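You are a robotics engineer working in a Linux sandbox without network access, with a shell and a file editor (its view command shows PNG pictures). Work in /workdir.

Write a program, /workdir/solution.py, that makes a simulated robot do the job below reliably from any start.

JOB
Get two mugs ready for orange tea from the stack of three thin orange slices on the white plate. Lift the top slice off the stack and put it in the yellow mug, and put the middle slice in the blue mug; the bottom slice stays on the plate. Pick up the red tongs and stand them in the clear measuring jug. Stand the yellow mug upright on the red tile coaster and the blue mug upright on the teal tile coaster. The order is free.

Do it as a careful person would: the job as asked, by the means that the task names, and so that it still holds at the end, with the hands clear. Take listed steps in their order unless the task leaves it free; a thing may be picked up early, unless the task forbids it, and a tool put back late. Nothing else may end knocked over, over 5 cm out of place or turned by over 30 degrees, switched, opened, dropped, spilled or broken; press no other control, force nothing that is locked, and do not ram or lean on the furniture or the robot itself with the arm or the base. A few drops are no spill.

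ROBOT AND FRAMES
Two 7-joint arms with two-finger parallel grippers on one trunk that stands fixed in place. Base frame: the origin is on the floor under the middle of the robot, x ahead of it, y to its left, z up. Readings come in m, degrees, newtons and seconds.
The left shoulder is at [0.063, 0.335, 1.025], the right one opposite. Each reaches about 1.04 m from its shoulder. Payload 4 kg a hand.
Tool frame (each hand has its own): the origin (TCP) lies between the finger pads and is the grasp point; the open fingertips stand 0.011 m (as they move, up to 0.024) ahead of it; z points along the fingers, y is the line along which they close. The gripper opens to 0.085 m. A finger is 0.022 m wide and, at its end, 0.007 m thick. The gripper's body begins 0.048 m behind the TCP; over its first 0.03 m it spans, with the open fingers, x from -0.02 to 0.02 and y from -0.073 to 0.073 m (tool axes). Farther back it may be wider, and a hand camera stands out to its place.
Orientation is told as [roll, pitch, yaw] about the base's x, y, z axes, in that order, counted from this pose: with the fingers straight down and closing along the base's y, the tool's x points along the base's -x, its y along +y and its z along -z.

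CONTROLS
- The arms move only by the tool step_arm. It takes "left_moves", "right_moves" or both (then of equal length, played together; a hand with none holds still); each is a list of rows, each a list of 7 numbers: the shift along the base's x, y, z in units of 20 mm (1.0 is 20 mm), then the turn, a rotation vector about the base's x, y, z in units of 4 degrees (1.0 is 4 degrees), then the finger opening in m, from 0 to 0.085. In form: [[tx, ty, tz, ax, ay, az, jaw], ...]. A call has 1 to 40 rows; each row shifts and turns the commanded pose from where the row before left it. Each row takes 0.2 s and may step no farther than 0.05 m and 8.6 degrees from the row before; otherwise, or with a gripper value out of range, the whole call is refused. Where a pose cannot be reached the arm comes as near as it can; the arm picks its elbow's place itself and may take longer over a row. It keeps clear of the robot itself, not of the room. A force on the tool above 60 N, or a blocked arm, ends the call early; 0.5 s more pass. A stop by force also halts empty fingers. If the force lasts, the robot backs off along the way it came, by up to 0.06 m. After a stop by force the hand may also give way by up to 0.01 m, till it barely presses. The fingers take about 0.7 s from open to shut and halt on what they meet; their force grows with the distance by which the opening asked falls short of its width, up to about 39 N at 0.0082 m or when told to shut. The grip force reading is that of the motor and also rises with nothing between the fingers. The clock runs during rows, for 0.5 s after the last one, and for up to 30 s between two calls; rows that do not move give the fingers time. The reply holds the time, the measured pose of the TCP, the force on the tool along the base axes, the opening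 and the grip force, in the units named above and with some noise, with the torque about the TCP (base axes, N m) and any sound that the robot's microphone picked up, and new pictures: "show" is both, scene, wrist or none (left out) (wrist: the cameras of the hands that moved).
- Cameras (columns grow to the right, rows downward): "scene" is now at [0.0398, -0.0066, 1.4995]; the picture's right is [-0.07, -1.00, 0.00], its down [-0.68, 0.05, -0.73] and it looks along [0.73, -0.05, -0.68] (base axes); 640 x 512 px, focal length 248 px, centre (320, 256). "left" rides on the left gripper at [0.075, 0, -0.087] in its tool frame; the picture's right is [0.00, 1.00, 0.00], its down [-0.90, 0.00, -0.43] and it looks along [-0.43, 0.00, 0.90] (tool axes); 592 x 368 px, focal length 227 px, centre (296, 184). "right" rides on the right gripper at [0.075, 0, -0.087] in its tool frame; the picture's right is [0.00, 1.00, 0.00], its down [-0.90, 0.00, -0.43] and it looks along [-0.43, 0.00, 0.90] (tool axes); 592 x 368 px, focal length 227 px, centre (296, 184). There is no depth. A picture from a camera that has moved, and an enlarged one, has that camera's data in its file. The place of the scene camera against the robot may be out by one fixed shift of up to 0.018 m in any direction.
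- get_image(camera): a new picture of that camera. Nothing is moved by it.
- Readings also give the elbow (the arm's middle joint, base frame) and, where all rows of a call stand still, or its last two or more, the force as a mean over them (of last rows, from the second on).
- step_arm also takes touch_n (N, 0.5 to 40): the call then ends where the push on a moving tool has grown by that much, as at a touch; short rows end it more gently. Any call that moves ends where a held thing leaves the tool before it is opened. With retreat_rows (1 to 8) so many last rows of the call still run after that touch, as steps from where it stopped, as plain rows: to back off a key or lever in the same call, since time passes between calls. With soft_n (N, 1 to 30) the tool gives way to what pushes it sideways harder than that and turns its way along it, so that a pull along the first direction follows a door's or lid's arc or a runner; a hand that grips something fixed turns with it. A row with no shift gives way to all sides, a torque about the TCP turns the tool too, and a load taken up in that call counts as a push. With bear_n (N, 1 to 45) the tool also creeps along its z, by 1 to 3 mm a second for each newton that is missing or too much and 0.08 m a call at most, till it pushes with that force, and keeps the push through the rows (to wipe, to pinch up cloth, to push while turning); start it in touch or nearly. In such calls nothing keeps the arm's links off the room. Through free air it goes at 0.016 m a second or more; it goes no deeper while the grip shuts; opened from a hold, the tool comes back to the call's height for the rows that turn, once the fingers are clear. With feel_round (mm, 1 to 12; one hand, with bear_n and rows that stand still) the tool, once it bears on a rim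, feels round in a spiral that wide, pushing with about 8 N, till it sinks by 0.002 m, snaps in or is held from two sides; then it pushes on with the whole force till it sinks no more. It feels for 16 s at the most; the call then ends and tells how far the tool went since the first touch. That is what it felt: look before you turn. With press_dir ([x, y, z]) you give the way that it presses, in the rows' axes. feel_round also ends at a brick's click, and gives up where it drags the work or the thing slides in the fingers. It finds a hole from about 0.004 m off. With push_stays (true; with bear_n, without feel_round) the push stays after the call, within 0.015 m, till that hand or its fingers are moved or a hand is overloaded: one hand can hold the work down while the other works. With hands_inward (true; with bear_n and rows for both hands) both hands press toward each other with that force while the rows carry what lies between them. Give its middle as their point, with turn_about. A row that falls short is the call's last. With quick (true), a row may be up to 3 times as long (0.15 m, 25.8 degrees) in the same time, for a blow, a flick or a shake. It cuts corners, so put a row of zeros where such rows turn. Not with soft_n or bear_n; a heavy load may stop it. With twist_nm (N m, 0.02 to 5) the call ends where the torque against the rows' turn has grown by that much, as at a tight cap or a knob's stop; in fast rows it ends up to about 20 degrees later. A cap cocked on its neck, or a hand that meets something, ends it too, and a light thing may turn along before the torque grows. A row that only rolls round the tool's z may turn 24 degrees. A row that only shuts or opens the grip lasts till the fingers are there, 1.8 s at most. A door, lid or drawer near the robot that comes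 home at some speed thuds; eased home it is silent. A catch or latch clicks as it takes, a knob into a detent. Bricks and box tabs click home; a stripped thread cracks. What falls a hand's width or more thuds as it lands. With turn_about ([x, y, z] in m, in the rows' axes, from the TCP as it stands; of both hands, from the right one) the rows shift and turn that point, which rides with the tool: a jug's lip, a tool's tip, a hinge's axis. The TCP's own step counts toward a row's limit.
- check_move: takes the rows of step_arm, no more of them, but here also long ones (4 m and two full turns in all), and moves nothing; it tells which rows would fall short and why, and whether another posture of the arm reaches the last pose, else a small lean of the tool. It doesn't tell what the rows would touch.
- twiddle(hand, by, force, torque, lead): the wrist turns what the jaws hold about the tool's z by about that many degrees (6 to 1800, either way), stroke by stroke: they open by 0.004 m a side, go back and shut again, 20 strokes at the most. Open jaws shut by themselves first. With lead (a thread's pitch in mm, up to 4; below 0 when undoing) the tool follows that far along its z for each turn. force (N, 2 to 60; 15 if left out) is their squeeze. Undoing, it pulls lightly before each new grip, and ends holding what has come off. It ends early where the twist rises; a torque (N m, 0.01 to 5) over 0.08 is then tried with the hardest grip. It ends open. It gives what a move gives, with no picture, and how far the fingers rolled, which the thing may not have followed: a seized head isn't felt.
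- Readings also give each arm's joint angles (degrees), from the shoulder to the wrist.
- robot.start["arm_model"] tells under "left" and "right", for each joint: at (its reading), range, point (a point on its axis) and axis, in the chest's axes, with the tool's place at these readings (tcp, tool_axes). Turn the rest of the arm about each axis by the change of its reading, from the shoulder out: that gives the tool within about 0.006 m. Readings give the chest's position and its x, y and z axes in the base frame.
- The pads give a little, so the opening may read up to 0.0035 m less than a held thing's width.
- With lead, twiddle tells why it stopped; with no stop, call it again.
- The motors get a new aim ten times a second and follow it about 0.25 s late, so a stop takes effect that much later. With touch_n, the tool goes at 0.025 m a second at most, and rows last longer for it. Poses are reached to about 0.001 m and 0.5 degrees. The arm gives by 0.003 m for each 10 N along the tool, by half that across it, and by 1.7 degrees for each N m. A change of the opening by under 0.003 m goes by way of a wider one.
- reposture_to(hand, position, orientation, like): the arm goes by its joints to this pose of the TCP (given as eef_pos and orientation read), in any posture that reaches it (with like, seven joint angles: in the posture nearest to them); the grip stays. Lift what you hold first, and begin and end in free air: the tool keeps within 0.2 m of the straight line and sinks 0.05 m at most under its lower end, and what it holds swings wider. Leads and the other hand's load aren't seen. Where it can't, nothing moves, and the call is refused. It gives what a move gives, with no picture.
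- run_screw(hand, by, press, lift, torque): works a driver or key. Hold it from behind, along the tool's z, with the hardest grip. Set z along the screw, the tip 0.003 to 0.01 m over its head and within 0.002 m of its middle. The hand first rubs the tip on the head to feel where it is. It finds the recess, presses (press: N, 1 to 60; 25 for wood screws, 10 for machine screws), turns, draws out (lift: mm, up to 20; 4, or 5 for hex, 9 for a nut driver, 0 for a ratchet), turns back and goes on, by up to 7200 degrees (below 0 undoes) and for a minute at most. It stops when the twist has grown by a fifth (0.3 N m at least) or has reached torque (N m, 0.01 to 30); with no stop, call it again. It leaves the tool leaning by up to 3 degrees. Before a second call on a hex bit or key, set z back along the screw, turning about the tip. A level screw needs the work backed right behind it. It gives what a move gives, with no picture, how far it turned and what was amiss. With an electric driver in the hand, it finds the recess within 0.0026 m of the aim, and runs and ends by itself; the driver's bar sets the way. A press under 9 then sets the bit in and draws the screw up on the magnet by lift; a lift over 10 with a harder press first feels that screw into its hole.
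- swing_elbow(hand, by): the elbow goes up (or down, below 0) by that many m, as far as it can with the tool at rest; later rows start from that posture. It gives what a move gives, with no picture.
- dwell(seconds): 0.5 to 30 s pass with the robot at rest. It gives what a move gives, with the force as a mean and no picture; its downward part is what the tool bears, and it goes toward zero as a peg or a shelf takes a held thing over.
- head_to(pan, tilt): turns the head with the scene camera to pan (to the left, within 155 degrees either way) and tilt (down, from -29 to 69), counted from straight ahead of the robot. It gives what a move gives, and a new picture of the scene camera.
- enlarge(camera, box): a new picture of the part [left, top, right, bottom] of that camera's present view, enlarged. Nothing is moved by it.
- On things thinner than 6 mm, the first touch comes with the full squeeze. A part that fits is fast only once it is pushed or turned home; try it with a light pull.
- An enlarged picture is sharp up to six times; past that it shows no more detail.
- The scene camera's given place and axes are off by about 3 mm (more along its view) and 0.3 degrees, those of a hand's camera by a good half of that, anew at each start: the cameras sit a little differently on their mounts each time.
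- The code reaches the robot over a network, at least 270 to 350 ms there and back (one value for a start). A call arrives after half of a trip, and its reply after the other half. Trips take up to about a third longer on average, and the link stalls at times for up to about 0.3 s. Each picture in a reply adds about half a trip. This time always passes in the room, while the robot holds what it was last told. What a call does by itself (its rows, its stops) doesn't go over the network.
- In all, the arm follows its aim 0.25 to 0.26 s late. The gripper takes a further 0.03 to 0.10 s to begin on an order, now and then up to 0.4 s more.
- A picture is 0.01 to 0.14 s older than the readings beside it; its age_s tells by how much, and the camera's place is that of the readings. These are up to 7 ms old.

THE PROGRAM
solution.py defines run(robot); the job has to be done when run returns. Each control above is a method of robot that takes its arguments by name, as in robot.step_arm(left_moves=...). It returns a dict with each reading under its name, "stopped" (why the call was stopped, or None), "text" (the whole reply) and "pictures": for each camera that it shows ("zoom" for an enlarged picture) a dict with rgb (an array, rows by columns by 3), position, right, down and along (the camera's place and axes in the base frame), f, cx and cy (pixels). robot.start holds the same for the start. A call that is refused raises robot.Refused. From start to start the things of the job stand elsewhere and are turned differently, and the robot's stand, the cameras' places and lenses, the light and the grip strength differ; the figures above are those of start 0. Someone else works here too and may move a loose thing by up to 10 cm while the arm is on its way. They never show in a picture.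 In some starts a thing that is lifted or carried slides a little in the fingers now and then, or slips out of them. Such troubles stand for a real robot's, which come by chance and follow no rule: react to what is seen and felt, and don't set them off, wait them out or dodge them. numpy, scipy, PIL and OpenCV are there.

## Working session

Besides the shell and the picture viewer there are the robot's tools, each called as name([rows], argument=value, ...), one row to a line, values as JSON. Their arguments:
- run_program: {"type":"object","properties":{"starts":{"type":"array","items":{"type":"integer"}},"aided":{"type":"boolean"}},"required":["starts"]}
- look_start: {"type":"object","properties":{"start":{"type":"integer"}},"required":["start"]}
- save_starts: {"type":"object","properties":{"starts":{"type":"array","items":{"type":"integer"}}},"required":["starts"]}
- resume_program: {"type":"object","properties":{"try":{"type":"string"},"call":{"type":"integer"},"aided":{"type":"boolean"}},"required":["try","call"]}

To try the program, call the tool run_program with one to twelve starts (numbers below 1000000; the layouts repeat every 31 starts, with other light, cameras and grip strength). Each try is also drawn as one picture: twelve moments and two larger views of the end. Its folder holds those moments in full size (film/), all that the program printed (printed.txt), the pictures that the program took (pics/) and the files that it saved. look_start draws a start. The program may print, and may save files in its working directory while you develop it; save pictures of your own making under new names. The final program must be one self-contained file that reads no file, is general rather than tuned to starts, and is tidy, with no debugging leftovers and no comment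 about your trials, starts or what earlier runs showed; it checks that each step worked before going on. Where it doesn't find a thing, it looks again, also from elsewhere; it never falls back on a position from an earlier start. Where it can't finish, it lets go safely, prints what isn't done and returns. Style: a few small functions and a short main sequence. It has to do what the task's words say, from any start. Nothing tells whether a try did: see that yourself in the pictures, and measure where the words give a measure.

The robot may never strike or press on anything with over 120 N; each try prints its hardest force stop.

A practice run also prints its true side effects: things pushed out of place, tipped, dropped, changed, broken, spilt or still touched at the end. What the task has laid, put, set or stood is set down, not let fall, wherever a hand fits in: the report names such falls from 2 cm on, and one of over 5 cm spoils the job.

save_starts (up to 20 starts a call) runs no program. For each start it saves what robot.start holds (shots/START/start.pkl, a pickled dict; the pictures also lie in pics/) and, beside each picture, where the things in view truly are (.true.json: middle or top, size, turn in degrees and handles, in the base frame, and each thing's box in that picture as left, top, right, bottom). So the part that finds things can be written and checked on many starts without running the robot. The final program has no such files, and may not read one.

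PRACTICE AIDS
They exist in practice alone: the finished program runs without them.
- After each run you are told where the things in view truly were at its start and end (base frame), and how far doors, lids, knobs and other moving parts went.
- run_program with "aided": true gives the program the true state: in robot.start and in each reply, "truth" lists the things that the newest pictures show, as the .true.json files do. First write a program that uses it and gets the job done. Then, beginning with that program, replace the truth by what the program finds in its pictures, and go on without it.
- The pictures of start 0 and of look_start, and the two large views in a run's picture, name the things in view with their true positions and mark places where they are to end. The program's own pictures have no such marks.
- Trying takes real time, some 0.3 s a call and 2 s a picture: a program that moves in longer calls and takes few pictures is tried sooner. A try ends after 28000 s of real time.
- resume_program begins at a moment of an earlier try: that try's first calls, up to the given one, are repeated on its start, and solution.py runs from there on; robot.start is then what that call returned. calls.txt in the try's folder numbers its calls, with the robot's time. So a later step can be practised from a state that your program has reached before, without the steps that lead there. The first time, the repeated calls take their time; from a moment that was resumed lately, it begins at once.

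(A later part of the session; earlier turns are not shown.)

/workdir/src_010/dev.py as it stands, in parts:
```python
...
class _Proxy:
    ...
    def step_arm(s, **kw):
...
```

run_program(starts=[33,9,12,37,41,46,35,38,40,42,47,48], aided=true)

```text
start 33: the program ran to its end; ended at 434 s after 145 calls; force stops 0; side effects: none; picture: runs/018_start33/film.png
truly, at the start (base frame, m): orange slice middle [0.497, -0.31, 0.9], turned 90.0 degrees; mug middle [0.435, 0.081, 0.92], turned 92.0 degrees; orange slice middle [0.497, -0.31, 0.892], turned 90.0 degrees; mug middle [0.571, 0.007, 0.92], turned 52.0 degrees; tongs middle [0.701, 0.36, 0.89], turned -151.0 degrees; measuring jug middle [0.453, 0.369, 0.947], turned -84.0 degrees; tile coaster middle [0.721, 0.108, 0.879], turned -26.0 degrees; tile coaster middle [0.708, -0.116, 0.879], turned -19.0 degrees; fruit plate middle [0.514, -0.28, 0.884], turned 90.0 degrees; orange slice middle [0.497, -0.31, 0.884], turned 90.0 degrees
truly, at the end (base frame, m): orange slice middle [0.72, 0.11, 0.893], turned 57.0 degrees; mug middle [0.728, 0.126, 0.928], turned 64.0 degrees; mug middle [0.72, -0.1, 0.928], turned 48.0 degrees; tongs middle [0.475, 0.357, 1.006], turned -75.0 degrees; measuring jug middle [0.453, 0.369, 0.947], turned -84.0 degrees; tile coaster middle [0.721, 0.108, 0.879], turned -26.0 degrees; tile coaster middle [0.708, -0.116, 0.879], turned -19.0 degrees; coffee bag middle [0.62, -0.94, 0.937], turned 75.0 degrees; repellent bottle middle [0.58, 0.685, 0.953], turned 16.0 degrees; candle jar lid middle [0.675, 0.67, 0.97], turned 90.0 degrees; hand gel bottle middle [0.585, 0.61, 0.975], turned -18.0 degrees; citronella candle jar middle [0.675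, 0.67, 0.925], turned 90.0 degrees; tea tin lid middle [0.652, 0.59, 0.948], turned 90.0 degrees; tea tin middle [0.652, 0.59, 0.914], turned 90.0 degrees; rattan tray middle [0.72, 0.64, 0.902], turned -180.0 degrees
truly, parts that move: plate drawer slides from 0 (shut) to 425 (open) mm: 0 at the start, 0 to 0 on the way, 0 at the end; linen top drawer slides from 0 (shut) to 425 (open) mm: 0 at the start, 0 to 0 on the way, 0 at the end
Not done: nothing

start 9: the program ran to its end; ended at 538 s after 178 calls; force stops 0; side effects: none; picture: runs/018_start9/film.png
truly, at the start (base frame, m): orange slice middle [0.56, -0.264, 0.9], turned 90.0 degrees; mug middle [0.506, 0.269, 0.92], turned 176.0 degrees; orange slice middle [0.56, -0.264, 0.892], turned 90.0 degrees; mug middle [0.502, 0.018, 0.92], turned -17.0 degrees; tongs middle [0.735, 0.322, 0.89], turned 5.0 degrees; measuring jug middle [0.474, 0.435, 0.947], turned 90.0 degrees; tile coaster middle [0.857, -0.066, 0.879], turned -50.0 degrees; tile coaster middle [0.798, 0.098, 0.879], turned 37.0 degrees; fruit plate middle [0.577, -0.234, 0.884], turned 90.0 degrees; orange slice middle [0.56, -0.264, 0.884], turned 90.0 degrees
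truly, at the end (base frame, m): mug middle [0.837, -0.067, 0.928], turned -180.0 degrees; orange slice middle [0.796, 0.099, 0.893], turned 91.0 degrees; mug middle [0.813, 0.094, 0.928], turned -16.0 degrees; tongs middle [0.558, 0.472, 1.014], turned -94.0 degrees; measuring jug middle [0.54, 0.446, 0.947], turned 91.0 degrees; tile coaster middle [0.857, -0.066, 0.879], turned -50.0 degrees; tile coaster middle [0.798, 0.098, 0.879], turned 37.0 degrees; coffee bag middle [0.62, -0.94, 0.937], turned 75.0 degrees; repellent bottle middle [0.58, 0.685, 0.953], turned 16.0 degrees; candle jar lid middle [0.675, 0.67, 0.97], turned 90.0 degrees; hand gel bottle middle [0.585, 0.61, 0.975], turned -18.0 degrees; citronella candle jar middle [0.675, 0.67, 0.925], turned 90.0 degrees; tea tin lid middle [0.652, 0.59, 0.948], turned 90.0 degrees; tea tin middle [0.652, 0.59, 0.914], turned 90.0 degrees; rattan tray middle [0.72, 0.64, 0.902], turned -180.0 degrees
truly, parts that move: plate drawer slides from 0 (shut) to 425 (open) mm: 0 at the start, 0 to 0 on the way, 0 at the end; linen top drawer slides from 0 (shut) to 425 (open) mm: 0 at the start, 0 to 0 on the way, 0 at the end
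Trouble: the right arm fell short or was stopped: stopped in row 19 (right hand): the held thing left the tool; the commanded pose is now the measured one.
Not done: nothing

start 12: the program ran to its end; ended at 909 s after 288 calls; force stops 0; side effects: none; picture: runs/018_start12/film.png
truly, at the start (base frame, m): orange slice middle [0.515, -0.36, 0.9], turned 90.0 degrees; mug middle [0.478, 0.141, 0.92], turned -89.0 degrees; orange slice middle [0.515, -0.36, 0.892], turned 90.0 degrees; mug middle [0.543, -0.09, 0.92], turned -162.0 degrees; tongs middle [0.731, 0.268, 0.89], turned -53.0 degrees; measuring jug middle [0.47, 0.345, 0.947], turned -110.0 degrees; tile coaster middle [0.843, 0.063, 0.879], turned -4.0 degrees; tile coaster middle [0.768, -0.114, 0.879], turned 76.0 degrees; fruit plate middle [0.532, -0.33, 0.884], turned 90.0 degrees; orange slice middle [0.515, -0.36, 0.884], turned 90.0 degrees
truly, at the end (base frame, m): mug middle [0.827, 0.052, 0.928], turned -134.0 degrees; orange slice middle [0.576, -0.256, 0.892], turned 92.0 degrees; mug middle [0.751, -0.119, 0.928], turned -161.0 degrees; tongs middle [0.473, 0.318, 1.01], turned 62.0 degrees; measuring jug middle [0.47, 0.345, 0.947], turned -110.0 degrees; tile coaster middle [0.843, 0.063, 0.879], turned -4.0 degrees; tile coaster middle [0.768, -0.114, 0.879], turned 76.0 degrees; orange slice middle [0.514, -0.361, 0.884], turned 91.0 degrees; fruit plate middle [0.53, -0.331, 0.884], turned 91.0 degrees; repellent bottle middle [0.58, 0.635, 0.953], turned 16.0 degrees; candle jar lid middle [0.675, 0.62, 0.97], turned 90.0 degrees; hand gel bottle middle [0.585, 0.56, 0.975], turned -18.0 degrees; citronella candle jar middle [0.675, 0.62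, 0.925], turned 90.0 degrees; tea tin lid middle [0.652, 0.54, 0.948], turned 90.0 degrees
truly, parts that move: plate drawer slides from 0 (shut) to 425 (open) mm: 0 at the start, 0 to 0 on the way, 0 at the end; cutlery top drawer slides from 0 (shut) to 425 (open) mm: 0 at the start, 0 to 0 on the way, 0 at the end
Trouble: the right arm fell short or was stopped: stopped in row 8 (right hand): the held thing left the tool; the commanded pose is now the measured one.
Trouble: the stray slice is not in the hand.
Trouble: the stray slice is not in the hand.
Trouble: the stray slice is not in the hand.
Trouble: the stray slice is not in the hand.
.arm.aim))
    ~~~~~~~~~~~~~^^^^^^^^^^^^^^^^^^^^^
  File "solution.py", line 662, in move
    if self.send(track([self.aim, *goals], step)[1:]):
       ~~~~~~~~~^^^^^^^^^^^^^^^^^^^^^^^^^^^^^^^^^^^^^
  File "solution.py", line 655, in send
    self.reading = self.robot.step_arm(**{f"{self.side}_moves": rows[first:first + 40].tolist()}, **options)
                   ~~~~~~~~~~~~~~~~~~~^^^^^^^^^^^^^^^^^^^^^^^^^^^^^^^^^^^^^^^^^^^^^^^^^^^^^^^^^^^^^^^^^^^^^^
  File "solution.py", line 1270, in step_arm
    if s.clock > CLOCK_CAP: raise _Cap()
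                            ^^^^^^^^^^^^
<run_path>._Cap

start 37: the program ran to its end; ended at 469 s after 150 calls; force stops 0; side effects: none; picture: runs/018_start37/film.png
truly, at the start (base frame, m): orange slice middle [0.56, -0.461, 0.9], turned 90.0 degrees; mug middle [0.511, -0.052, 0.92], turned -70.0 degrees; orange slice middle [0.56, -0.461, 0.892], turned 90.0 degrees; mug middle [0.477, -0.231, 0.92], turned -44.0 degrees; tongs middle [0.748, 0.238, 0.89], turned 177.0 degrees; measuring jug middle [0.52, 0.136, 0.947], turned -89.0 degrees; tile coaster middle [0.677, -0.241, 0.879], turned 55.0 degrees; tile coaster middle [0.844, -0.119, 0.879], turned 34.0 degrees
truly, at the end (base frame, m): mug middle [0.682, -0.258, 0.928], turned -75.0 degrees; mug middle [0.86, -0.125, 0.928], turned -16.0 degrees; tongs middle [0.534, 0.117, 1.006], turned -86.0 degrees; measuring jug middle [0.52, 0.134, 0.947], turned -89.0 degrees; tile coaster middle [0.677, -0.241, 0.879], turned 55.0 degrees; tile coaster middle [0.844, -0.119, 0.879], turned 34.0 degrees; coffee bag middle [0.62, -0.99, 0.937], turned 75.0 degrees; repellent bottle middle [0.58, 0.635, 0.953], turned 16.0 degrees; candle jar lid middle [0.675, 0.62, 0.97], turned 90.0 degrees; hand gel bottle middle [0.585, 0.56, 0.975], turned -18.0 degrees; citronella candle jar middle [0.675, 0.62, 0.925], turned 90.0 degrees; tea tin lid middle [0.652, 0.54, 0.948], turned 90.0 degrees
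truly, parts that move: cutlery top drawer slides from 0 (shut) to 425 (open) mm: 0 at the start, 0 to 0 on the way, 0 at the end; plate drawer slides from 0 (shut) to 425 (open) mm: 0 at the start, 0 to 0 on the way, 0 at the end
Not done: the tongs in the jug

start 41: the program ran to its end; ended at 522 s after 172 calls; force stops 0; side effects: none; picture: runs/018_start41/film.png
truly, at the start (base frame, m): orange slice middle [0.56, -0.48, 0.9], turned 90.0 degrees; mug middle [0.549, 0.06, 0.92], turned -167.0 degrees; orange slice middle [0.56, -0.48, 0.892], turned 90.0 degrees; mug middle [0.542, -0.278, 0.92], turned -170.0 degrees; tongs middle [0.739, 0.147, 0.89], turned -47.0 degrees; measuring jug middle [0.503, 0.266, 0.947], turned 70.0 degrees; tile coaster middle [0.611, -0.125, 0.879], turned -93.0 degrees; tile coaster middle [0.769, -0.468, 0.879], turned 156.0 degrees
truly, at the end (base frame, m): mug middle [0.595, -0.126, 0.928], turned -172.0 degrees; mug middle [0.752, -0.469, 0.928], turned -178.0 degrees; tongs middle [0.533, 0.274, 1.01], turned -125.0 degrees; measuring jug middle [0.503, 0.266, 0.947], turned 70.0 degrees; tile coaster middle [0.611, -0.125, 0.879], turned -93.0 degrees; tile coaster middle [0.769, -0.468, 0.879], turned 156.0 degrees; coffee bag middle [0.62, -1.04, 0.937], turned 75.0 degrees; repellent bottle middle [0.58, 0.585, 0.953], turned 16.0 degrees; candle jar lid middle [0.675, 0.57, 0.97], turned 90.0 degrees; hand gel bottle middle [0.585, 0.51, 0.975], turned -18.0 degrees; citronella candle jar middle [0.675, 0.57, 0.925], turned 90.0 degrees
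truly, parts that move: cutlery top drawer slides from 0 (shut) to 425 (open) mm: 0 at the start, 0 to 0 on the way, 0 at the end; plate drawer slides from 0 (shut) to 425 (open) mm: 0 at the start, 0 to 0 on the way, 0 at the end; linen top drawer slides from 0 (shut) to 425 (open) mm: 0 at the start, 0 to 0 on the way, 0 at the end
Trouble: the left arm fell short or was stopped: stopped in row 11 (left hand): the held thing left the tool; the commanded pose is now the measured one.
Not done: nothing

start 46: the program ran to its end; ended at 542 s after 179 calls; force stops 0; side effects: slice broken; picture: runs/018_start46/film.png
truly, at the start (base frame, m): orange slice middle [0.56, -0.332, 0.9], turned 90.0 degrees; mug middle [0.532, 0.154, 0.92], turned -7.0 degrees; orange slice middle [0.56, -0.332, 0.892], turned 90.0 degrees; mug middle [0.446, -0.081, 0.92], turned -87.0 degrees; tongs middle [0.718, 0.426, 0.89], turned 107.0 degrees; measuring jug middle [0.517, 0.408, 0.947], turned -71.0 degrees; tile coaster middle [0.77, 0.092, 0.879], turned -48.0 degrees; tile coaster middle [0.857, -0.055, 0.879], turned -162.0 degrees; fruit plate middle [0.577, -0.302, 0.884], turned 90.0 degrees; orange slice middle [0.56, -0.332, 0.884], turned 90.0 degrees
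truly, at the end (base frame, m): orange slice middle [0.771, 0.092, 0.893], turned 101.0 degrees; mug middle [0.787, 0.093, 0.928], turned 0.0 degrees; mug middle [0.873, -0.065, 0.928], turned -27.0 degrees; tongs middle [0.477, 0.392, 1.021], turned -119.0 degrees; measuring jug middle [0.516, 0.406, 0.947], turned -74.0 degrees; tile coaster middle [0.77, 0.092, 0.879], turned -48.0 degrees; tile coaster middle [0.857, -0.055, 0.879], turned -162.0 degrees; repellent bottle middle [0.58, 0.735, 0.953], turned 16.0 degrees; coffee bag middle [0.62, -0.89, 0.937], turned 75.0 degrees; candle jar lid middle [0.675, 0.72, 0.97], turned 90.0 degrees; hand gel bottle middle [0.585, 0.66, 0.975], turned -18.0 degrees; citronella candle jar middle [0.675, 0.72, 0.925], turned 90.0 degrees; tea tin lid middle [0.652, 0.64, 0.948], turned 90.0 degrees; tea tin middle [0.652, 0.64, 0.914], turned 90.0 degrees; rattan tray middle [0.72, 0.69, 0.902], turned -180.0 degrees; wrapped papaya gift soap middle [0.79, -0.91, 0.885], turned -165.0 degrees
truly, parts that move: cutlery top drawer slides from 0 (shut) to 425 (open) mm: 0 at the start, 0 to 0 on the way, 0 at the end; plate drawer slides from 0 (shut) to 425 (open) mm: 0 at the start, 0 to 0 on the way, 0 at the end
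Trouble: the right arm fell short or was stopped: stopped in row 1 (right hand): the held thing left the tool; the commanded pose is now the measured one.
Not done: nothing

start 35: the program ran to its end; ended at 453 s after 145 calls; force stops 0; side effects: none; picture: runs/018_start35/film.png
truly, at the start (base frame, m): orange slice middle [0.698, -0.46, 0.9], turned 90.0 degrees; mug middle [0.597, -0.015, 0.92], turned 71.0 degrees; orange slice middle [0.698, -0.46, 0.892], turned 90.0 degrees; mug middle [0.624, -0.163, 0.92], turned 170.0 degrees; tongs middle [0.983, 0.226, 0.89], turned -146.0 degrees; measuring jug middle [0.515, 0.227, 0.947], turned -108.0 degrees; tile coaster middle [0.932, -0.098, 0.879], turned 156.0 degrees; tile coaster middle [0.978, -0.225, 0.879], turned -97.0 degrees
truly, at the end (base frame, m): mug middle [0.948, -0.095, 0.928], turned 11.0 degrees; mug middle [0.96, -0.224, 0.928], turned -174.0 degrees; tongs middle [0.479, 0.218, 1.022], turned -124.0 degrees; measuring jug middle [0.514, 0.227, 0.947], turned -108.0 degrees; tile coaster middle [0.932, -0.098, 0.879], turned 156.0 degrees; tile coaster middle [0.978, -0.225, 0.879], turned -97.0 degrees; coffee bag middle [0.62, -1.09, 0.937], turned 75.0 degrees; repellent bottle middle [0.58, 0.535, 0.953], turned 16.0 degrees
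truly, parts that move: plate drawer slides from 0 (shut) to 425 (open) mm: 0 at the start, 0 to 0 on the way, 0 at the end; cutlery top drawer slides from 0 (shut) to 425 (open) mm: 0 at the start, 0 to 0 on the way, 0 at the end
Not done: nothing

start 38: the program ran to its end; ended at 442 s after 145 calls; force stops 0; side effects: none; picture: runs/018_start38/film.png
truly, at the start (base frame, m): orange slice middle [0.56, -0.452, 0.9], turned 90.0 degrees; mug middle [0.454, 0.057, 0.92], turned 14.0 degrees; orange slice middle [0.56, -0.452, 0.892], turned 90.0 degrees; mug middle [0.507, -0.169, 0.92], turned -132.0 degrees; tongs middle [0.64, -0.043, 0.89], turned 176.0 degrees; measuring jug middle [0.54, 0.381, 0.947], turned -91.0 degrees; tile coaster middle [0.734, 0.064, 0.879], turned 170.0 degrees; tile coaster middle [0.681, -0.18, 0.879], turned -4.0 degrees; orange slice middle [0.56, -0.452, 0.884], turned 90.0 degrees
truly, at the end (base frame, m): orange slice middle [0.733, 0.065, 0.893], turned 93.0 degrees; mug middle [0.75, 0.07, 0.928], turned 14.0 degrees; mug middle [0.667, -0.193, 0.928], turned -132.0 degrees; tongs middle [0.569, 0.377, 1.006], turned -57.0 degrees; measuring jug middle [0.54, 0.382, 0.947], turned -91.0 degrees; tile coaster middle [0.734, 0.064, 0.879], turned 170.0 degrees; tile coaster middle [0.681, -0.18, 0.879], turned -4.0 degrees; coffee bag middle [0.62, -0.94, 0.937], turned 75.0 degrees; repellent bottle middle [0.58, 0.685, 0.953], turned 16.0 degrees; candle jar lid middle [0.675, 0.67, 0.97], turned 90.0 degrees; hand gel bottle middle [0.585, 0.61, 0.975], turned -18.0 degrees; citronella candle jar middle [0.675, 0.67, 0.925], turned 90.0 degrees; tea tin lid middle [0.652, 0.59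, 0.948], turned 90.0 degrees; tea tin middle [0.652, 0.59, 0.914], turned 90.0 degrees; rattan tray middle [0.72, 0.64, 0.902], turned -180.0 degrees
truly, parts that move: cutlery top drawer slides from 0 (shut) to 425 (open) mm: 0 at the start, 0 to 0 on the way, 0 at the end; plate drawer slides from 0 (shut) to 425 (open) mm: 0 at the start, 0 to 0 on the way, 0 at the end
Not done: nothing

start 40: the program ran to its end; ended at 568 s after 182 calls; force stops 0; side effects: none; picture: runs/018_start40/film.png
truly, at the start (base frame, m): orange slice middle [0.56, -0.264, 0.9], turned 90.0 degrees; mug middle [0.506, 0.269, 0.92], turned 176.0 degrees; orange slice middle [0.56, -0.264, 0.892], turned 90.0 degrees; mug middle [0.502, 0.018, 0.92], turned -17.0 degrees; tongs middle [0.735, 0.322, 0.89], turned 5.0 degrees; measuring jug middle [0.474, 0.435, 0.947], turned 90.0 degrees; tile coaster middle [0.857, -0.066, 0.879], turned -50.0 degrees; tile coaster middle [0.798, 0.098, 0.879], turned 37.0 degrees
truly, at the end (base frame, m): mug middle [0.837, -0.064, 0.928], turned 171.0 degrees; orange slice middle [0.822, 0.101, 0.977], turned 94.0 degrees; mug middle [0.812, 0.093, 0.928], turned -13.0 degrees; tongs middle [0.488, 0.437, 1.013], turned -50.0 degrees; measuring jug middle [0.474, 0.438, 0.947], turned 89.0 degrees; tile coaster middle [0.857, -0.066, 0.879], turned -50.0 degrees; tile coaster middle [0.798, 0.098, 0.879], turned 37.0 degrees; coffee bag middle [0.62, -0.94, 0.937], turned 75.0 degrees; repellent bottle middle [0.58, 0.685, 0.953], turned 16.0 degrees; candle jar lid middle [0.675, 0.67, 0.97], turned 90.0 degrees; hand gel bottle middle [0.585, 0.61, 0.975], turned -18.0 degrees; citronella candle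 jar middle [0.675, 0.67, 0.925], turned 90.0 degrees; tea tin lid middle [0.652, 0.59, 0.948], turned 90.0 degrees; tea tin middle [0.652, 0.59, 0.914], turned 90.0 degrees; rattan tray middle [0.72, 0.64, 0.902], turned -180.0 degrees
truly, parts that move: plate drawer slides from 0 (shut) to 425 (open) mm: 0 at the start, 0 to 0 on the way, 0 at the end; linen top drawer slides from 0 (shut) to 425 (open) mm: 0 at the start, 0 to 0 on the way, 0 at the end
Trouble: the right arm fell short or was stopped: stopped in row 27 (right hand): the held thing left the tool; the commanded pose is now the measured one.
Trouble: the right arm fell short or was stopped: stopped in row 16 (right hand): the held thing left the tool; the commanded pose is now the measured one.
Not done: nothing

start 42: the program ran to its end; ended at 440 s after 145 calls; force stops 0; side effects: none; picture: runs/018_start42/film.png
truly, at the start (base frame, m): orange slice middle [0.652, -0.36, 0.9], turned 90.0 degrees; mug middle [0.468, 0.12, 0.92], turned -163.0 degrees; orange slice middle [0.652, -0.36, 0.892], turned 90.0 degrees; mug middle [0.553, -0.1, 0.92], turned 128.0 degrees; tongs middle [0.792, 0.147, 0.89], turned 95.0 degrees; measuring jug middle [0.57, 0.299, 0.947], turned -137.0 degrees; tile coaster middle [0.897, 0.127, 0.879], turned 106.0 degrees; tile coaster middle [0.93, -0.009, 0.879], turned -56.0 degrees
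truly, at the end (base frame, m): orange slice middle [0.896, 0.128, 0.893], turned 73.0 degrees; mug middle [0.878, 0.129, 0.928], turned 177.0 degrees; mug middle [0.936, 0.006, 0.928], turned 64.0 degrees; tongs middle [0.619, 0.292, 1.014], turned -43.0 degrees; measuring jug middle [0.57, 0.299, 0.947], turned -137.0 degrees; tile coaster middle [0.897, 0.127, 0.879], turned 106.0 degrees; tile coaster middle [0.93, -0.009, 0.879], turned -56.0 degrees; coffee bag middle [0.62, -0.99, 0.937], turned 75.0 degrees; repellent bottle middle [0.58, 0.635, 0.953], turned 16.0 degrees; candle jar lid middle [0.675, 0.62, 0.97], turned 90.0 degrees; hand gel bottle middle [0.585, 0.56, 0.975], turned -18.0 degrees; citronella candle jar middle [0.675, 0.62, 0.925], turned 90.0 degrees; tea tin lid middle [0.652, 0.54, 0.948], turned 90.0 degrees
truly, parts that move: plate drawer slides from 0 (shut) to 425 (open) mm: 0 at the start, 0 to 0 on the way, 0 at the end; cutlery top drawer slides from 0 (shut) to 425 (open) mm: 0 at the start, 0 to 0 on the way, 0 at the end; linen top drawer slides from 0 (shut) to 425 (open) mm: 0 at the start, 0 to 0 on the way, 0 at the end
Not done: nothing

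start 47: the program ran to its end; ended at 653 s after 213 calls; force stops 0; side effects: none; picture: runs/018_start47/film.png
truly, at the start (base frame, m): orange slice middle [0.593, -0.31, 0.9], turned 90.0 degrees; mug middle [0.527, 0.213, 0.92], turned -4.0 degrees; orange slice middle [0.593, -0.31, 0.892], turned 90.0 degrees; mug middle [0.573, -0.046, 0.92], turned 175.0 degrees; tongs middle [0.771, 0.381, 0.89], turned 67.0 degrees; measuring jug middle [0.482, 0.432, 0.947], turned 91.0 degrees; tile coaster middle [0.835, 0.03, 0.879], turned 119.0 degrees; tile coaster middle [0.818, -0.12, 0.879], turned 68.0 degrees; orange slice middle [0.593, -0.31, 0.884], turned 90.0 degrees; fruit plate middle [0.61, -0.28, 0.884], turned 90.0 degrees
truly, at the end (base frame, m): orange slice middle [0.833, 0.03, 0.893], turned 87.0 degrees; mug middle [0.851, 0.03, 0.928], turned 0.0 degrees; mug middle [0.797, -0.117, 0.928], turned 172.0 degrees; tongs middle [0.447, 0.436, 1.012], turned -43.0 degrees; measuring jug middle [0.482, 0.432, 0.947], turned 91.0 degrees; tile coaster middle [0.835, 0.03, 0.879], turned 119.0 degrees; tile coaster middle [0.818, -0.12, 0.879], turned 68.0 degrees; coffee bag middle [0.62, -0.94, 0.937], turned 75.0 degrees; repellent bottle middle [0.58, 0.685, 0.953], turned 16.0 degrees; candle jar lid middle [0.675, 0.67, 0.97], turned 90.0 degrees; hand gel bottle middle [0.585, 0.61, 0.975], turned -18.0 degrees; citronella candle jar middle [0.675, 0.67, 0.925], turned 90.0 degrees; tea tin lid middle [0.652, 0.59, 0.948], turned 90.0 degrees; tea tin middle [0.652, 0.59, 0.914], turned 90.0 degrees; rattan tray middle [0.72, 0.64, 0.902], turned -180.0 degrees
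truly, parts that move: plate drawer slides from 0 (shut) to 425 (open) mm: 0 at the start, 0 to 0 on the way, 0 at the end; linen top drawer slides from 0 (shut) to 425 (open) mm: 0 at the start, 0 to 0 on the way, 0 at the end
Trouble: the right arm fell short or was stopped: stopped in row 28 (right hand): the held thing left the tool; the commanded pose is now the measured one.
Trouble: the right arm fell short or was stopped: stopped in row 8 (right hand): the held thing left the tool; the commanded pose is now the measured one.
Not done: nothing

start 48: the program ran to its end; ended at 441 s after 145 calls; force stops 0; side effects: none; picture: runs/018_start48/film.png
truly, at the start (base frame, m): orange slice middle [0.56, -0.442, 0.9], turned 90.0 degrees; mug middle [0.509, -0.049, 0.92], turned -173.0 degrees; orange slice middle [0.56, -0.442, 0.892], turned 90.0 degrees; mug middle [0.481, -0.181, 0.92], turned -96.0 degrees; tongs middle [0.825, 0.187, 0.89], turned -95.0 degrees; measuring jug middle [0.503, 0.153, 0.947], turned -146.0 degrees; tile coaster middle [0.711, 0.084, 0.879], turned 9.0 degrees; tile coaster middle [0.691, -0.052, 0.879], turned 77.0 degrees
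truly, at the end (base frame, m): mug middle [0.693, 0.084, 0.928], turned 179.0 degrees; orange slice middle [0.688, -0.055, 0.893], turned 111.0 degrees; mug middle [0.694, -0.072, 0.928], turned -72.0 degrees; tongs middle [0.505, 0.12, 1.012], turned 103.0 degrees; measuring jug middle [0.503, 0.153, 0.947], turned -146.0 degrees; tile coaster middle [0.711, 0.084, 0.879], turned 9.0 degrees; tile coaster middle [0.691, -0.052, 0.879], turned 77.0 degrees; coffee bag middle [0.62, -0.99, 0.937], turned 75.0 degrees; repellent bottle middle [0.58, 0.635, 0.953], turned 16.0 degrees; candle jar lid middle [0.675, 0.62, 0.97], turned 90.0 degrees; hand gel bottle middle [0.585, 0.56, 0.975], turned -18.0 degrees; citronella candle jar middle [0.675, 0.62, 0.925], turned 90.0 degrees; tea tin lid middle [0.652, 0.54, 0.948], turned 90.0 degrees
truly, parts that move: cutlery top drawer slides from 0 (shut) to 425 (open) mm: 0 at the start, 0 to 0 on the way, 0 at the end; plate drawer slides from 0 (shut) to 425 (open) mm: 0 at the start, 0 to 0 on the way, 0 at the end
Not done: nothing
```

```bash
cd /workdir; echo "--- pinches"; for f in runs/018_start*/log.txt; do echo -n "$(echo $f | cut -d/ -f2 | cut -c5-): "; grep -E "^[0-9]+ t[0-9]+ [lr] 2 .*jaw 0\.05[0-9]" $f | grep -oE "jaw [0-9.]+ w 0\.[0-9]+ g [0-9]+" | awk '{printf "%s>%s/%s  ", $2,$4,$6}'; echo; done; echo "--- slips"; grep -A1 -B2 "left the" runs/018_start*/log.txt | grep -E "^runs[^ ]*:[0-9]+ t|T orange|T tongs" | sed -E 's/ J \[[^]]*\]//; s/runs.018_//; s/.log.txt//; s/ +/ /g; s/; the comm.*//; s/\(right hand\): the held thing//' | cut -c1-150
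```

```text
--- pinches
start12: 0.056>0.0572/4  0.056>0.0567/3  
start33: 0.056>0.0571/4  0.056>0.0566/6  
start35: 0.056>0.0568/4  0.056>0.0571/3  
start37: 0.056>0.0570/3  0.056>0.0565/2  
start38: 0.056>0.0571/4  0.056>0.0572/4  
start40: 0.056>0.0571/3  0.056>0.0573/5  0.056>0.0573/3  
start41: 0.056>0.0572/4  0.056>0.0567/4  
start42: 0.056>0.0574/4  0.056>0.0566/4  
start46: 0.056>0.0585/0  0.052>0.0535/0  0.056>0.0557/0  0.052>0.0524/4  0.056>0.0563/4  
start47: 0.056>0.0568/3  0.056>0.0577/4  0.056>0.0572/4  0.056>0.0578/4  
start48: 0.056>0.0574/4  0.056>0.0571/3  
start9: 0.056>0.0568/3  0.056>0.0577/4  0.056>0.0573/4  
--- slips
start12- T orange slice [0.514, -0.36, 0.917] yaw 90.0 tilt 0 [0.913, 0.921] tool [0.1 0.4 16.8]
start12:53 t159 r 15 [ 0.584 -0.244 0.968] err [-83.5 -138.9 -43.2] jaw 0.056 w 0.0558 g 0 F [-0 0 0] stopped in row 8  left the tool
start12- T orange slice [0.579, -0.253, 0.893] yaw 91.0 tilt 19 [0.877, 0.909] tool [-10.3 3.2 74.5]
start37:51 t155 r 2 [ 0.559 -0.461 0.909] err [-1.2 -0.0 -0.3] jaw 0.056 w 0.0565 g 2 F [-0 -0 -1] stopped in row 2  left the tool
start40- T orange slice [0.561, -0.265, 0.925] yaw 90.0 tilt 0 [0.921, 0.929] tool [0.6 0.3 16.8]
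start40:22 t77 r 27 [0.587 0.177 1.009] err [0.3 -5.3 0.2] jaw 0.056 w 0.0560 g 0 F [-0 0 0] stopped in row 27  left the tool
start40- T orange slice [0.597, 0.179, 0.879] yaw 90.0 tilt 0 [0.875, 0.883] tool [-36.7 4.3 125.4]
start40:88 t269 r 16 [0.496 0.022 1.01 ] err [9.7 1.0 -0.9] jaw 0.056 w 0.0553 g 0 F [0 -1 0] stopped in row 16  left the tool
start40- T orange slice [0.513, 0.026, 0.969] yaw 90.0 tilt 0 [0.965, 0.973] tool [17.2 -4.4 40.9]
start41- T tongs [0.728, 0.136, 0.929] yaw -55.0 tilt 0 [0.914, 0.944] tool [40.3 2.2 38.0]
start41:130 t379 l 19 [0.695 0.299 1.028] err [93.5 -48.0 -142.0] jaw 0.000 w 0.0000 g 31 F [-0 -1 2] stopped in row 11 (left hand): the held thing le
start41- T tongs [0.79, 0.253, 0.89] yaw -48.0 tilt 0 [0.875, 0.905] tool [61.7 -43.3 156.4]
start46:20 t67 r 2 [ 0.56 -0.333 0.916] err [0.2 -0.0 -0.8] jaw 0.056 w 0.0585 g 0 F [0 -0 -0] stopped in row 2  left the tool
start46:21 t69 r 2 [ 0.56 -0.333 0.916] err [0.1 0.2 0.1] jaw 0.052 w 0.0535 g 0 F [0 1 0] stopped in row 2  left the tool
start46:22 t70 r 5 [ 0.56 -0.332 0.916] err [-0.3 0.1 -24.8] jaw 0.052 w 0.0525 g 1 F [-0 1 1] stopped in row 1  left the tool
start47- T orange slice [0.595, -0.311, 0.924] yaw 90.0 tilt 0 [0.92, 0.928] tool [-0.0 0.2 17.2]
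start47:22 t76 r 28 [0.523 0.093 1.033] err [0.4 -14.0 2.2] jaw 0.056 w 0.0553 g 0 F [0 1 0] stopped in row 28  left the tool
start47- T orange slice [0.529, 0.091, 0.879] yaw 89.0 tilt 0 [0.875, 0.883] tool [-29.4 5.9 151.5]
start47:88 t268 r 10 [ 0.638 -0.079 1.01 ] err [47.5 -32.8 -0.4] jaw 0.056 w 0.0553 g 0 F [-1 1 -1] stopped in row 8  left the tool
start47- T orange slice [0.669, -0.103, 0.879] yaw 21.0 tilt 180 [0.875, 0.883] tool [30.7 25.1 131.1]
start9- T orange slice [0.559, -0.266, 0.924] yaw 90.0 tilt 0 [0.92, 0.928] tool [-1.3 0.1 17.5]
start9:22 t72 r 27 [ 0.624 -0.007 0.976] err [36.3 -189.9 -32.7] jaw 0.056 w 0.0551 g 0 F [-2 2 -1] stopped in row 19  left the tool
start9- T orange slice [0.63, -0.014, 0.879] yaw 90.0 tilt 0 [0.875, 0.883] tool [-20.3 10.0 95.2]
```

```bash
cd /workdir; F='F (tray|yellow|blue|red|teal|plate|jug|tongs)|reposture|swing|PLAN left'; echo "=== 46"; n=$(grep -m1 -E "^[0-9]+ t.*left the" runs/018_start46/log.txt | cut -d' ' -f1); python3 lg.py 018_start46 $((n-9)) $((n+2)) | grep -vE "$F" | cut -c1-150; echo "=== 40"; python3 lg.py 018_start40 0 115 -b | grep -vE "$F" | cut -c1-150 | tail -52; echo "=== 37"; tail -22 runs/018_start37/log.txt | grep -vE "both|F (tray|yellow|blue|red|teal|plate|st)" | cut -c1-130
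```

```text
=== 46
11 t48 r 16 touch [ 0.508 -0.386 0.989] err [0.9 -0.5 -0.9] jaw 0.080 w 0.0801 g 0 F [0 0 -0]
12 t49 r 1 look [ 0.508 -0.386 0.989] err [0.9 -0.5 -0.6] jaw 0.080 w 0.0801 g 0 F [0 1 -0]
 F stack [ 0.56 -0.333 0.904] 0 m0.94 d[0.0 -0.5 0.0] 0.0s
 PLAN right 0.47 [ 0.56 -0.333 0.917] az0 t0 xaz45 0.4s
13 t53 r 10 [ 0.56 -0.332 0.944] err [-0.2 0.6 -0.6] jaw 0.000 w 0.0000 g 32 F [1 0 -0]
14 t56 r 25 touch [ 0.56 -0.333 0.928] err [-0.4 0.3 29.7] jaw 0.000 w 0.0000 g 31 F [-0 0 2] TOUCH r11
15 t57 r 2 [ 0.561 -0.333 0.936] err [1.0 -0.1 0.2] jaw 0.000 w 0.0000 g 32 F [0 1 1]
 TOP 0.0288 [ 0.5602 -0.3329]
16 t59 r 2 [ 0.561 -0.333 0.936] err [1.0 -0.1 0.0] jaw 0.080 w 0.0800 g 0 F [0 0 -0]
17 t62 r 9 touch [ 0.559 -0.333 0.92 ] err [0.1 -0.2 -0.1] jaw 0.080 w 0.0800 g 0 F [-1 -0 0]
18 t63 r 3 touch [ 0.56 -0.333 0.916] err [0.3 -0.0 -0.3] jaw 0.080 w 0.0800 g 0 F [0 0 0]
19 t65 r 2 [ 0.56 -0.333 0.916] err [0.3 -0.0 -0.3] jaw 0.066 w 0.0663 g 0 F [-1 -0 -1]
20 t67 r 2 [ 0.56 -0.333 0.916] err [0.2 -0.0 -0.8] jaw 0.056 w 0.0585 g 0 F [0 -0 -0] J [-14 35 -23 86 14 62 34] stopped in row 2 (right hand): the h
21 t69 r 2 [ 0.56 -0.333 0.916] err [0.1 0.2 0.1] jaw 0.052 w 0.0535 g 0 F [0 1 0] J [-14 35 -23 86 14 62 34] stopped in row 2 (right hand): the held 
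22 t70 r 5 [ 0.56 -0.332 0.916] err [-0.3 0.1 -24.8] jaw 0.052 w 0.0525 g 1 F [-0 1 1] J [-14 35 -23 86 14 62 34] stopped in row 1 (right hand): the h
TROUBLE the right arm fell short or was stopped: stopped in row 1 (right hand): the held thing left the tool
=== 40
ERRAND a slice in the yellow mug
 PLAN right 0.67 [ 0.56 -0.265 0.917] az0 t0 xaz45 0.5s
 PLAN right 0.67 [ 0.56 -0.265 0.917] az0 t0 xaz45 0.5s
 PLAN right 0.67 [ 0.56 -0.265 0.917] az0 t0 xaz45 0.5s
14 t59 r 25 touch [ 0.56 -0.266 0.927] err [-0.5 -1.7 31.1] jaw 0.000 w 0.0000 g 14 F [-0 0 2] TOUCH r11
 TOP 0.0286 [ 0.5603 -0.2654]
 T orange slice [0.561, -0.265, 0.925] yaw 90.0 tilt 0 [0.921, 0.929] tool [0.6 0.3 16.8]
 PLACE [0.521 0.262 1.002] az45 t24 xaz45 0.0s
22 t77 r 27 [0.587 0.177 1.009] err [0.3 -5.3 0.2] jaw 0.056 w 0.0560 g 0 F [-0 0 0] J [43 48 -2 44 2 68 0] stopped in row 27 (right hand): the held t
 T orange slice [0.597, 0.179, 0.879] yaw 90.0 tilt 0 [0.875, 0.883] tool [-36.7 4.3 125.4]
TROUBLE the right arm fell short or was stopped: stopped in row 27 (right hand): the held thing left the tool
 PLACE [0.521 0.262 1.002] az45 t24 xaz45 0.0s
 V ruddiness 0.13
END False
 T orange slice [0.56, -0.264, 0.884] yaw 90.0 tilt 0 [0.88, 0.888]
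 F stray slice [0.597 0.1765 0.895 ] 0 m0.67 0.2s
ERRAND a slice in the yellow mug
 PLAN right 1.20 [0.597 0.177 0.91 ] az75 t20 xaz75 0.4s
47 t164 l 25 touch [0.596 0.178 0.907] err [0.0 -1.0 10.0] jaw 0.000 w 0.0000 g 14 F [-1 -0 0] TOUCH r22
 TOP 0.0079 [0.5965 0.1785]
 T orange slice [0.596, 0.179, 0.879] yaw 90.0 tilt 1 [0.875, 0.884] tool [-0.5 -0.4 15.7]
 T orange slice [0.597, 0.179, 0.904] yaw 90.0 tilt 1 [0.899, 0.908] tool [-0.1 -0.5 15.2]
 PLACE [0.524 0.269 0.991] az0 t0 xaz-15 0.0s
 T orange slice [0.604, 0.333, 0.995] yaw 90.0 tilt 1 [0.99, 0.999] tool [0.2 -0.6 15.3]
 PLACE [0.524 0.269 0.991] az0 t0 xaz-15 0.0s
 T orange slice [0.524, 0.27, 0.996] yaw 90.0 tilt 1 [0.991, 1.0] tool [-0.2 -0.1 15.2]
 T orange slice [0.524, 0.27, 0.975] yaw 90.0 tilt 1 [0.971, 0.98] tool [-0.5 -0.1 15.7]
 V rim_match 0.36
 T orange slice [0.524, 0.268, 0.885] yaw 89.0 tilt 0 [0.881, 0.889] tool [-0.6 1.9 105.8]
 V ruddiness 0.97
END True
ERRAND a slice in the blue mug
 PLAN right 0.50 [ 0.56 -0.265 0.909] az0 t0 xaz0 0.4s
 PLAN right 0.50 [ 0.56 -0.265 0.909] az0 t0 xaz0 0.4s
 PLAN right 0.50 [ 0.56 -0.265 0.909] az0 t0 xaz0 0.5s
78 t247 r 25 touch [ 0.56 -0.266 0.92 ] err [-1.5 -1.7 22.0] jaw 0.000 w 0.0000 g 14 F [-1 0 1] TOUCH r14
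 TOP 0.0207 [ 0.5599 -0.2651]
 T orange slice [0.56, -0.266, 0.892] yaw 90.0 tilt 0 [0.888, 0.896] tool [0.7 0.3 17.0]
 T orange slice [0.56, -0.265, 0.917] yaw 90.0 tilt 0 [0.913, 0.921] tool [0.5 -0.0 17.2]
 PLACE [0.486 0.021 0.991] az0 t0 xaz0 0.0s
 T orange slice [0.513, -0.082, 0.989] yaw 90.0 tilt 0 [0.985, 0.993] tool [0.7 0.3 17.2]
 PLACE [0.486 0.021 0.991] az0 t0 xaz0 0.0s
88 t269 r 16 [0.496 0.022 1.01 ] err [9.7 1.0 -0.9] jaw 0.056 w 0.0553 g 0 F [0 -1 0] J [30 37 -18 62 11 82 -46] stopped in row 16 (right hand): the h
 T orange slice [0.513, 0.026, 0.969] yaw 90.0 tilt 0 [0.965, 0.973] tool [17.2 -4.4 40.9]
TROUBLE the right arm fell short or was stopped: stopped in row 16 (right hand): the held thing left the tool
 PLACE [0.486 0.021 0.991] az0 t0 xaz0 0.0s
 V ruddiness 0.81
END False
ERRAND the yellow mug on the red coaster
 PLAN right 0.69 [0.525 0.265 0.945] az24 t35 xaz24 0.1s
 PLAN right 0.76 [0.525 0.268 0.945] az24 t35 xaz24 0.1s
 PLAN right 0.73 [0.525 0.268 0.945] az24 t35 xaz24 0.1s
=== 37
    F jug [0.518 0.148 0.875] -90 m0.51 d[-1.0 -2.0 0.0] 0.6s
    F tongs [0.4765 0.0701 0.875 ] -109 m0.44  1.2s
  V find_stood_tongs 0.44
146 t454 reposture_to left J [-3 9 -2 59 0 104 1] [0.46, 0.3397, 1.2495] 
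147 t459 reposture_to right J [-4 9 -3 60 0 104 1] [0.4596, -0.3401, 1.2503] 
    F jug [0.5175 0.1485 0.875 ] -87 m0.66 d[-0.5 0.5 0.0] 0.9s
    F tongs [0.4738 0.0758 0.875 ] -116 m0.48  1.1s
  V find_stood_tongs 0.49
```

```bash
cd /workdir; cat > solution.py <<'E'
import cv2, numpy as np
def run(robot):
    def g(jaws, dz=0, **k):
        o = robot.step_arm(right_moves=[[0,0,dz,0,0,0,j] for j in jaws], **k)
        print(jaws[0], dz, o["clock"], o["right_width"], o["right_gripper_force"], o["right_force"], o["right_eef_pos"][2], (o["stopped"] or "")[:30], [(t["centre"], t["size"], t["tilt"]) for t in o.get("truth", []) if "slice" in t["name"] and t["centre"][1] < -0.2 and t["centre"][2] > 0.888], [l for l in o["text"].split("\n") if "heard" in l])
        return o
    ims = []
    def shot():
        ims.append(cv2.resize(robot.enlarge(camera="right", box=[196, 110, 396, 270])["pictures"]["zoom"]["rgb"], (700, 560)))
    g([0.08], show="wrist"); shot()
    g([0.057]*2); shot()
    g([0.046]*2); shot()
    g([0.08]*2); shot()
    cv2.imwrite("crush.png", np.vstack([np.hstack(ims[:2]), np.hstack(ims[2:])])[..., ::-1])
    print([t for t in g([0.08], show="wrist")["truth"] if "slice" in t["name"]])
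    for j in (0.060, 0.056, 0.052, 0.048):
        g([j]); g([0.07])
E
```

```text
(no output)
```

resume_program(try="010_start46", call=48, aided=true)

```text
start 46: the program ran to its end; ended at 164 s after 17 calls; force stops 0; side effects: slice broken; picture: runs/019_start46/film.png
truly, at the start (base frame, m): orange slice middle [0.56, -0.332, 0.9], turned 90.0 degrees; mug middle [0.532, 0.154, 0.92], turned -7.0 degrees; orange slice middle [0.56, -0.332, 0.892], turned 90.0 degrees; mug middle [0.446, -0.081, 0.92], turned -87.0 degrees; tongs middle [0.718, 0.426, 0.89], turned 107.0 degrees; measuring jug middle [0.517, 0.408, 0.947], turned -71.0 degrees; tile coaster middle [0.77, 0.092, 0.879], turned -48.0 degrees; tile coaster middle [0.857, -0.055, 0.879], turned -162.0 degrees; fruit plate middle [0.577, -0.302, 0.884], turned 90.0 degrees; orange slice middle [0.56, -0.332, 0.884], turned 90.0 degrees
truly, at the end (base frame, m): mug middle [0.532, 0.154, 0.92], turned -7.0 degrees; orange slice middle [0.559, -0.332, 0.892], turned 90.0 degrees; mug middle [0.446, -0.081, 0.92], turned -87.0 degrees; tongs middle [0.718, 0.426, 0.89], turned 107.0 degrees; measuring jug middle [0.517, 0.408, 0.947], turned -71.0 degrees; tile coaster middle [0.77, 0.092, 0.879], turned -48.0 degrees; tile coaster middle [0.857, -0.055, 0.879], turned -162.0 degrees; orange slice middle [0.56, -0.332, 0.884], turned 90.0 degrees; fruit plate middle [0.577, -0.302, 0.884], turned 90.0 degrees; repellent bottle middle [0.58, 0.735, 0.953], turned 16.0 degrees; candle jar lid middle [0.675, 0.72, 0.97], turned 90.0 degrees; hand gel bottle middle [0.585, 0.66, 0.975], turned -18.0 degrees; citronella candle jar middle [0.675, 0.72, 0.925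], turned 90.0 degrees; tea tin lid middle [0.652, 0.64, 0.948], turned 90.0 degrees; cutlery top drawer middle [0.651, -0.522, 0.59], slid to 0.0 (shut 0.0, open 0.425); tea tin middle [0.652, 0.64, 0.914], turned 90.0 degrees
truly, parts that move: cutlery top drawer slides from 0 (shut) to 425 (open) mm: 0 at the start, 0 to 0 on the way, 0 at the end
0.08 0 144.4 0.0806 0.1 [0.0, -0.4, 0.1] 0.91  [([0.56, -0.332, 0.892], [0.06, 0.06, 0.008], 0)] []
0.057 0 147.0 0.0566 3.9 [0.2, 0.1, 0.2] 0.9103  [([0.559, -0.332, 0.892], [0.06, 0.06, 0.008], 0)] []
0.046 0 149.7 0.0486 12.7 [-0.4, -0.4, 2.7] 0.9109  [([0.559, -0.332, 0.892], [0.06, 0.06, 0.008], 0)] []
0.08 0 151.9 0.0806 0.1 [-0.6, -0.6, -0.6] 0.91  [([0.56, -0.332, 0.892], [0.06, 0.06, 0.008], 0)] []
0.08 0 153.6 0.0806 0.0 [0.3, -0.3, 0.0] 0.91  [([0.56, -0.332, 0.892], [0.06, 0.06, 0.008], 0)] []
[{'name': 'orange slice', 'centre': [0.56, -0.332, 0.892], 'size': [0.06, 0.06, 0.008], 'yaw': 91.0, 'tilt': 0, 'foot_top_z': [0.888, 0.896]}, {'name': 'orange slice', 'centre': [0.56, -0.332, 0.884], 'size': [0.06, 0.06, 0.008], 'yaw': 90.0, 'tilt': 0, 'foot_top_z': [0.88, 0.888]}]
0.06 0 155.3 0.0608 0.0 [0.1, -0.7, -0.5] 0.91  [([0.56, -0.332, 0.892], [0.06, 0.06, 0.008], 0)] []
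0.07 0 156.5 0.071 0.0 [0.4, -0.7, -0.7] 0.91  [([0.56, -0.332, 0.892], [0.06, 0.06, 0.008], 0)] []
0.056 0 157.8 0.0556 0.0 [-0.1, 0.1, 0.0] 0.91  [([0.56, -0.332, 0.892], [0.06, 0.06, 0.008], 0)] []
0.07 0 159.0 0.071 0.0 [0.8, -0.3, 0.1] 0.91  [([0.56, -0.332, 0.892], [0.06, 0.06, 0.008], 0)] []
0.052 0 160.2 0.0518 1.1 [-0.1, -0.2, 0.5] 0.91  [([0.56, -0.332, 0.892], [0.06, 0.06, 0.008], 0)] []
0.07 0 161.5 0.0702 0.0 [-0.2, -0.2, 0.1] 0.91  [([0.56, -0.332, 0.892], [0.06, 0.06, 0.008], 0)] []
0.048 0 162.9 0.0496 5.1 [0.9, 0.4, 1.1] 0.9102  [([0.56, -0.332, 0.892], [0.06, 0.06, 0.008], 0)] []
0.07 0 164.2 0.0704 0.1 [-0.4, 0.6, -0.3] 0.9101  [([0.559, -0.332, 0.892], [0.06, 0.06, 0.008], 0)] []
```

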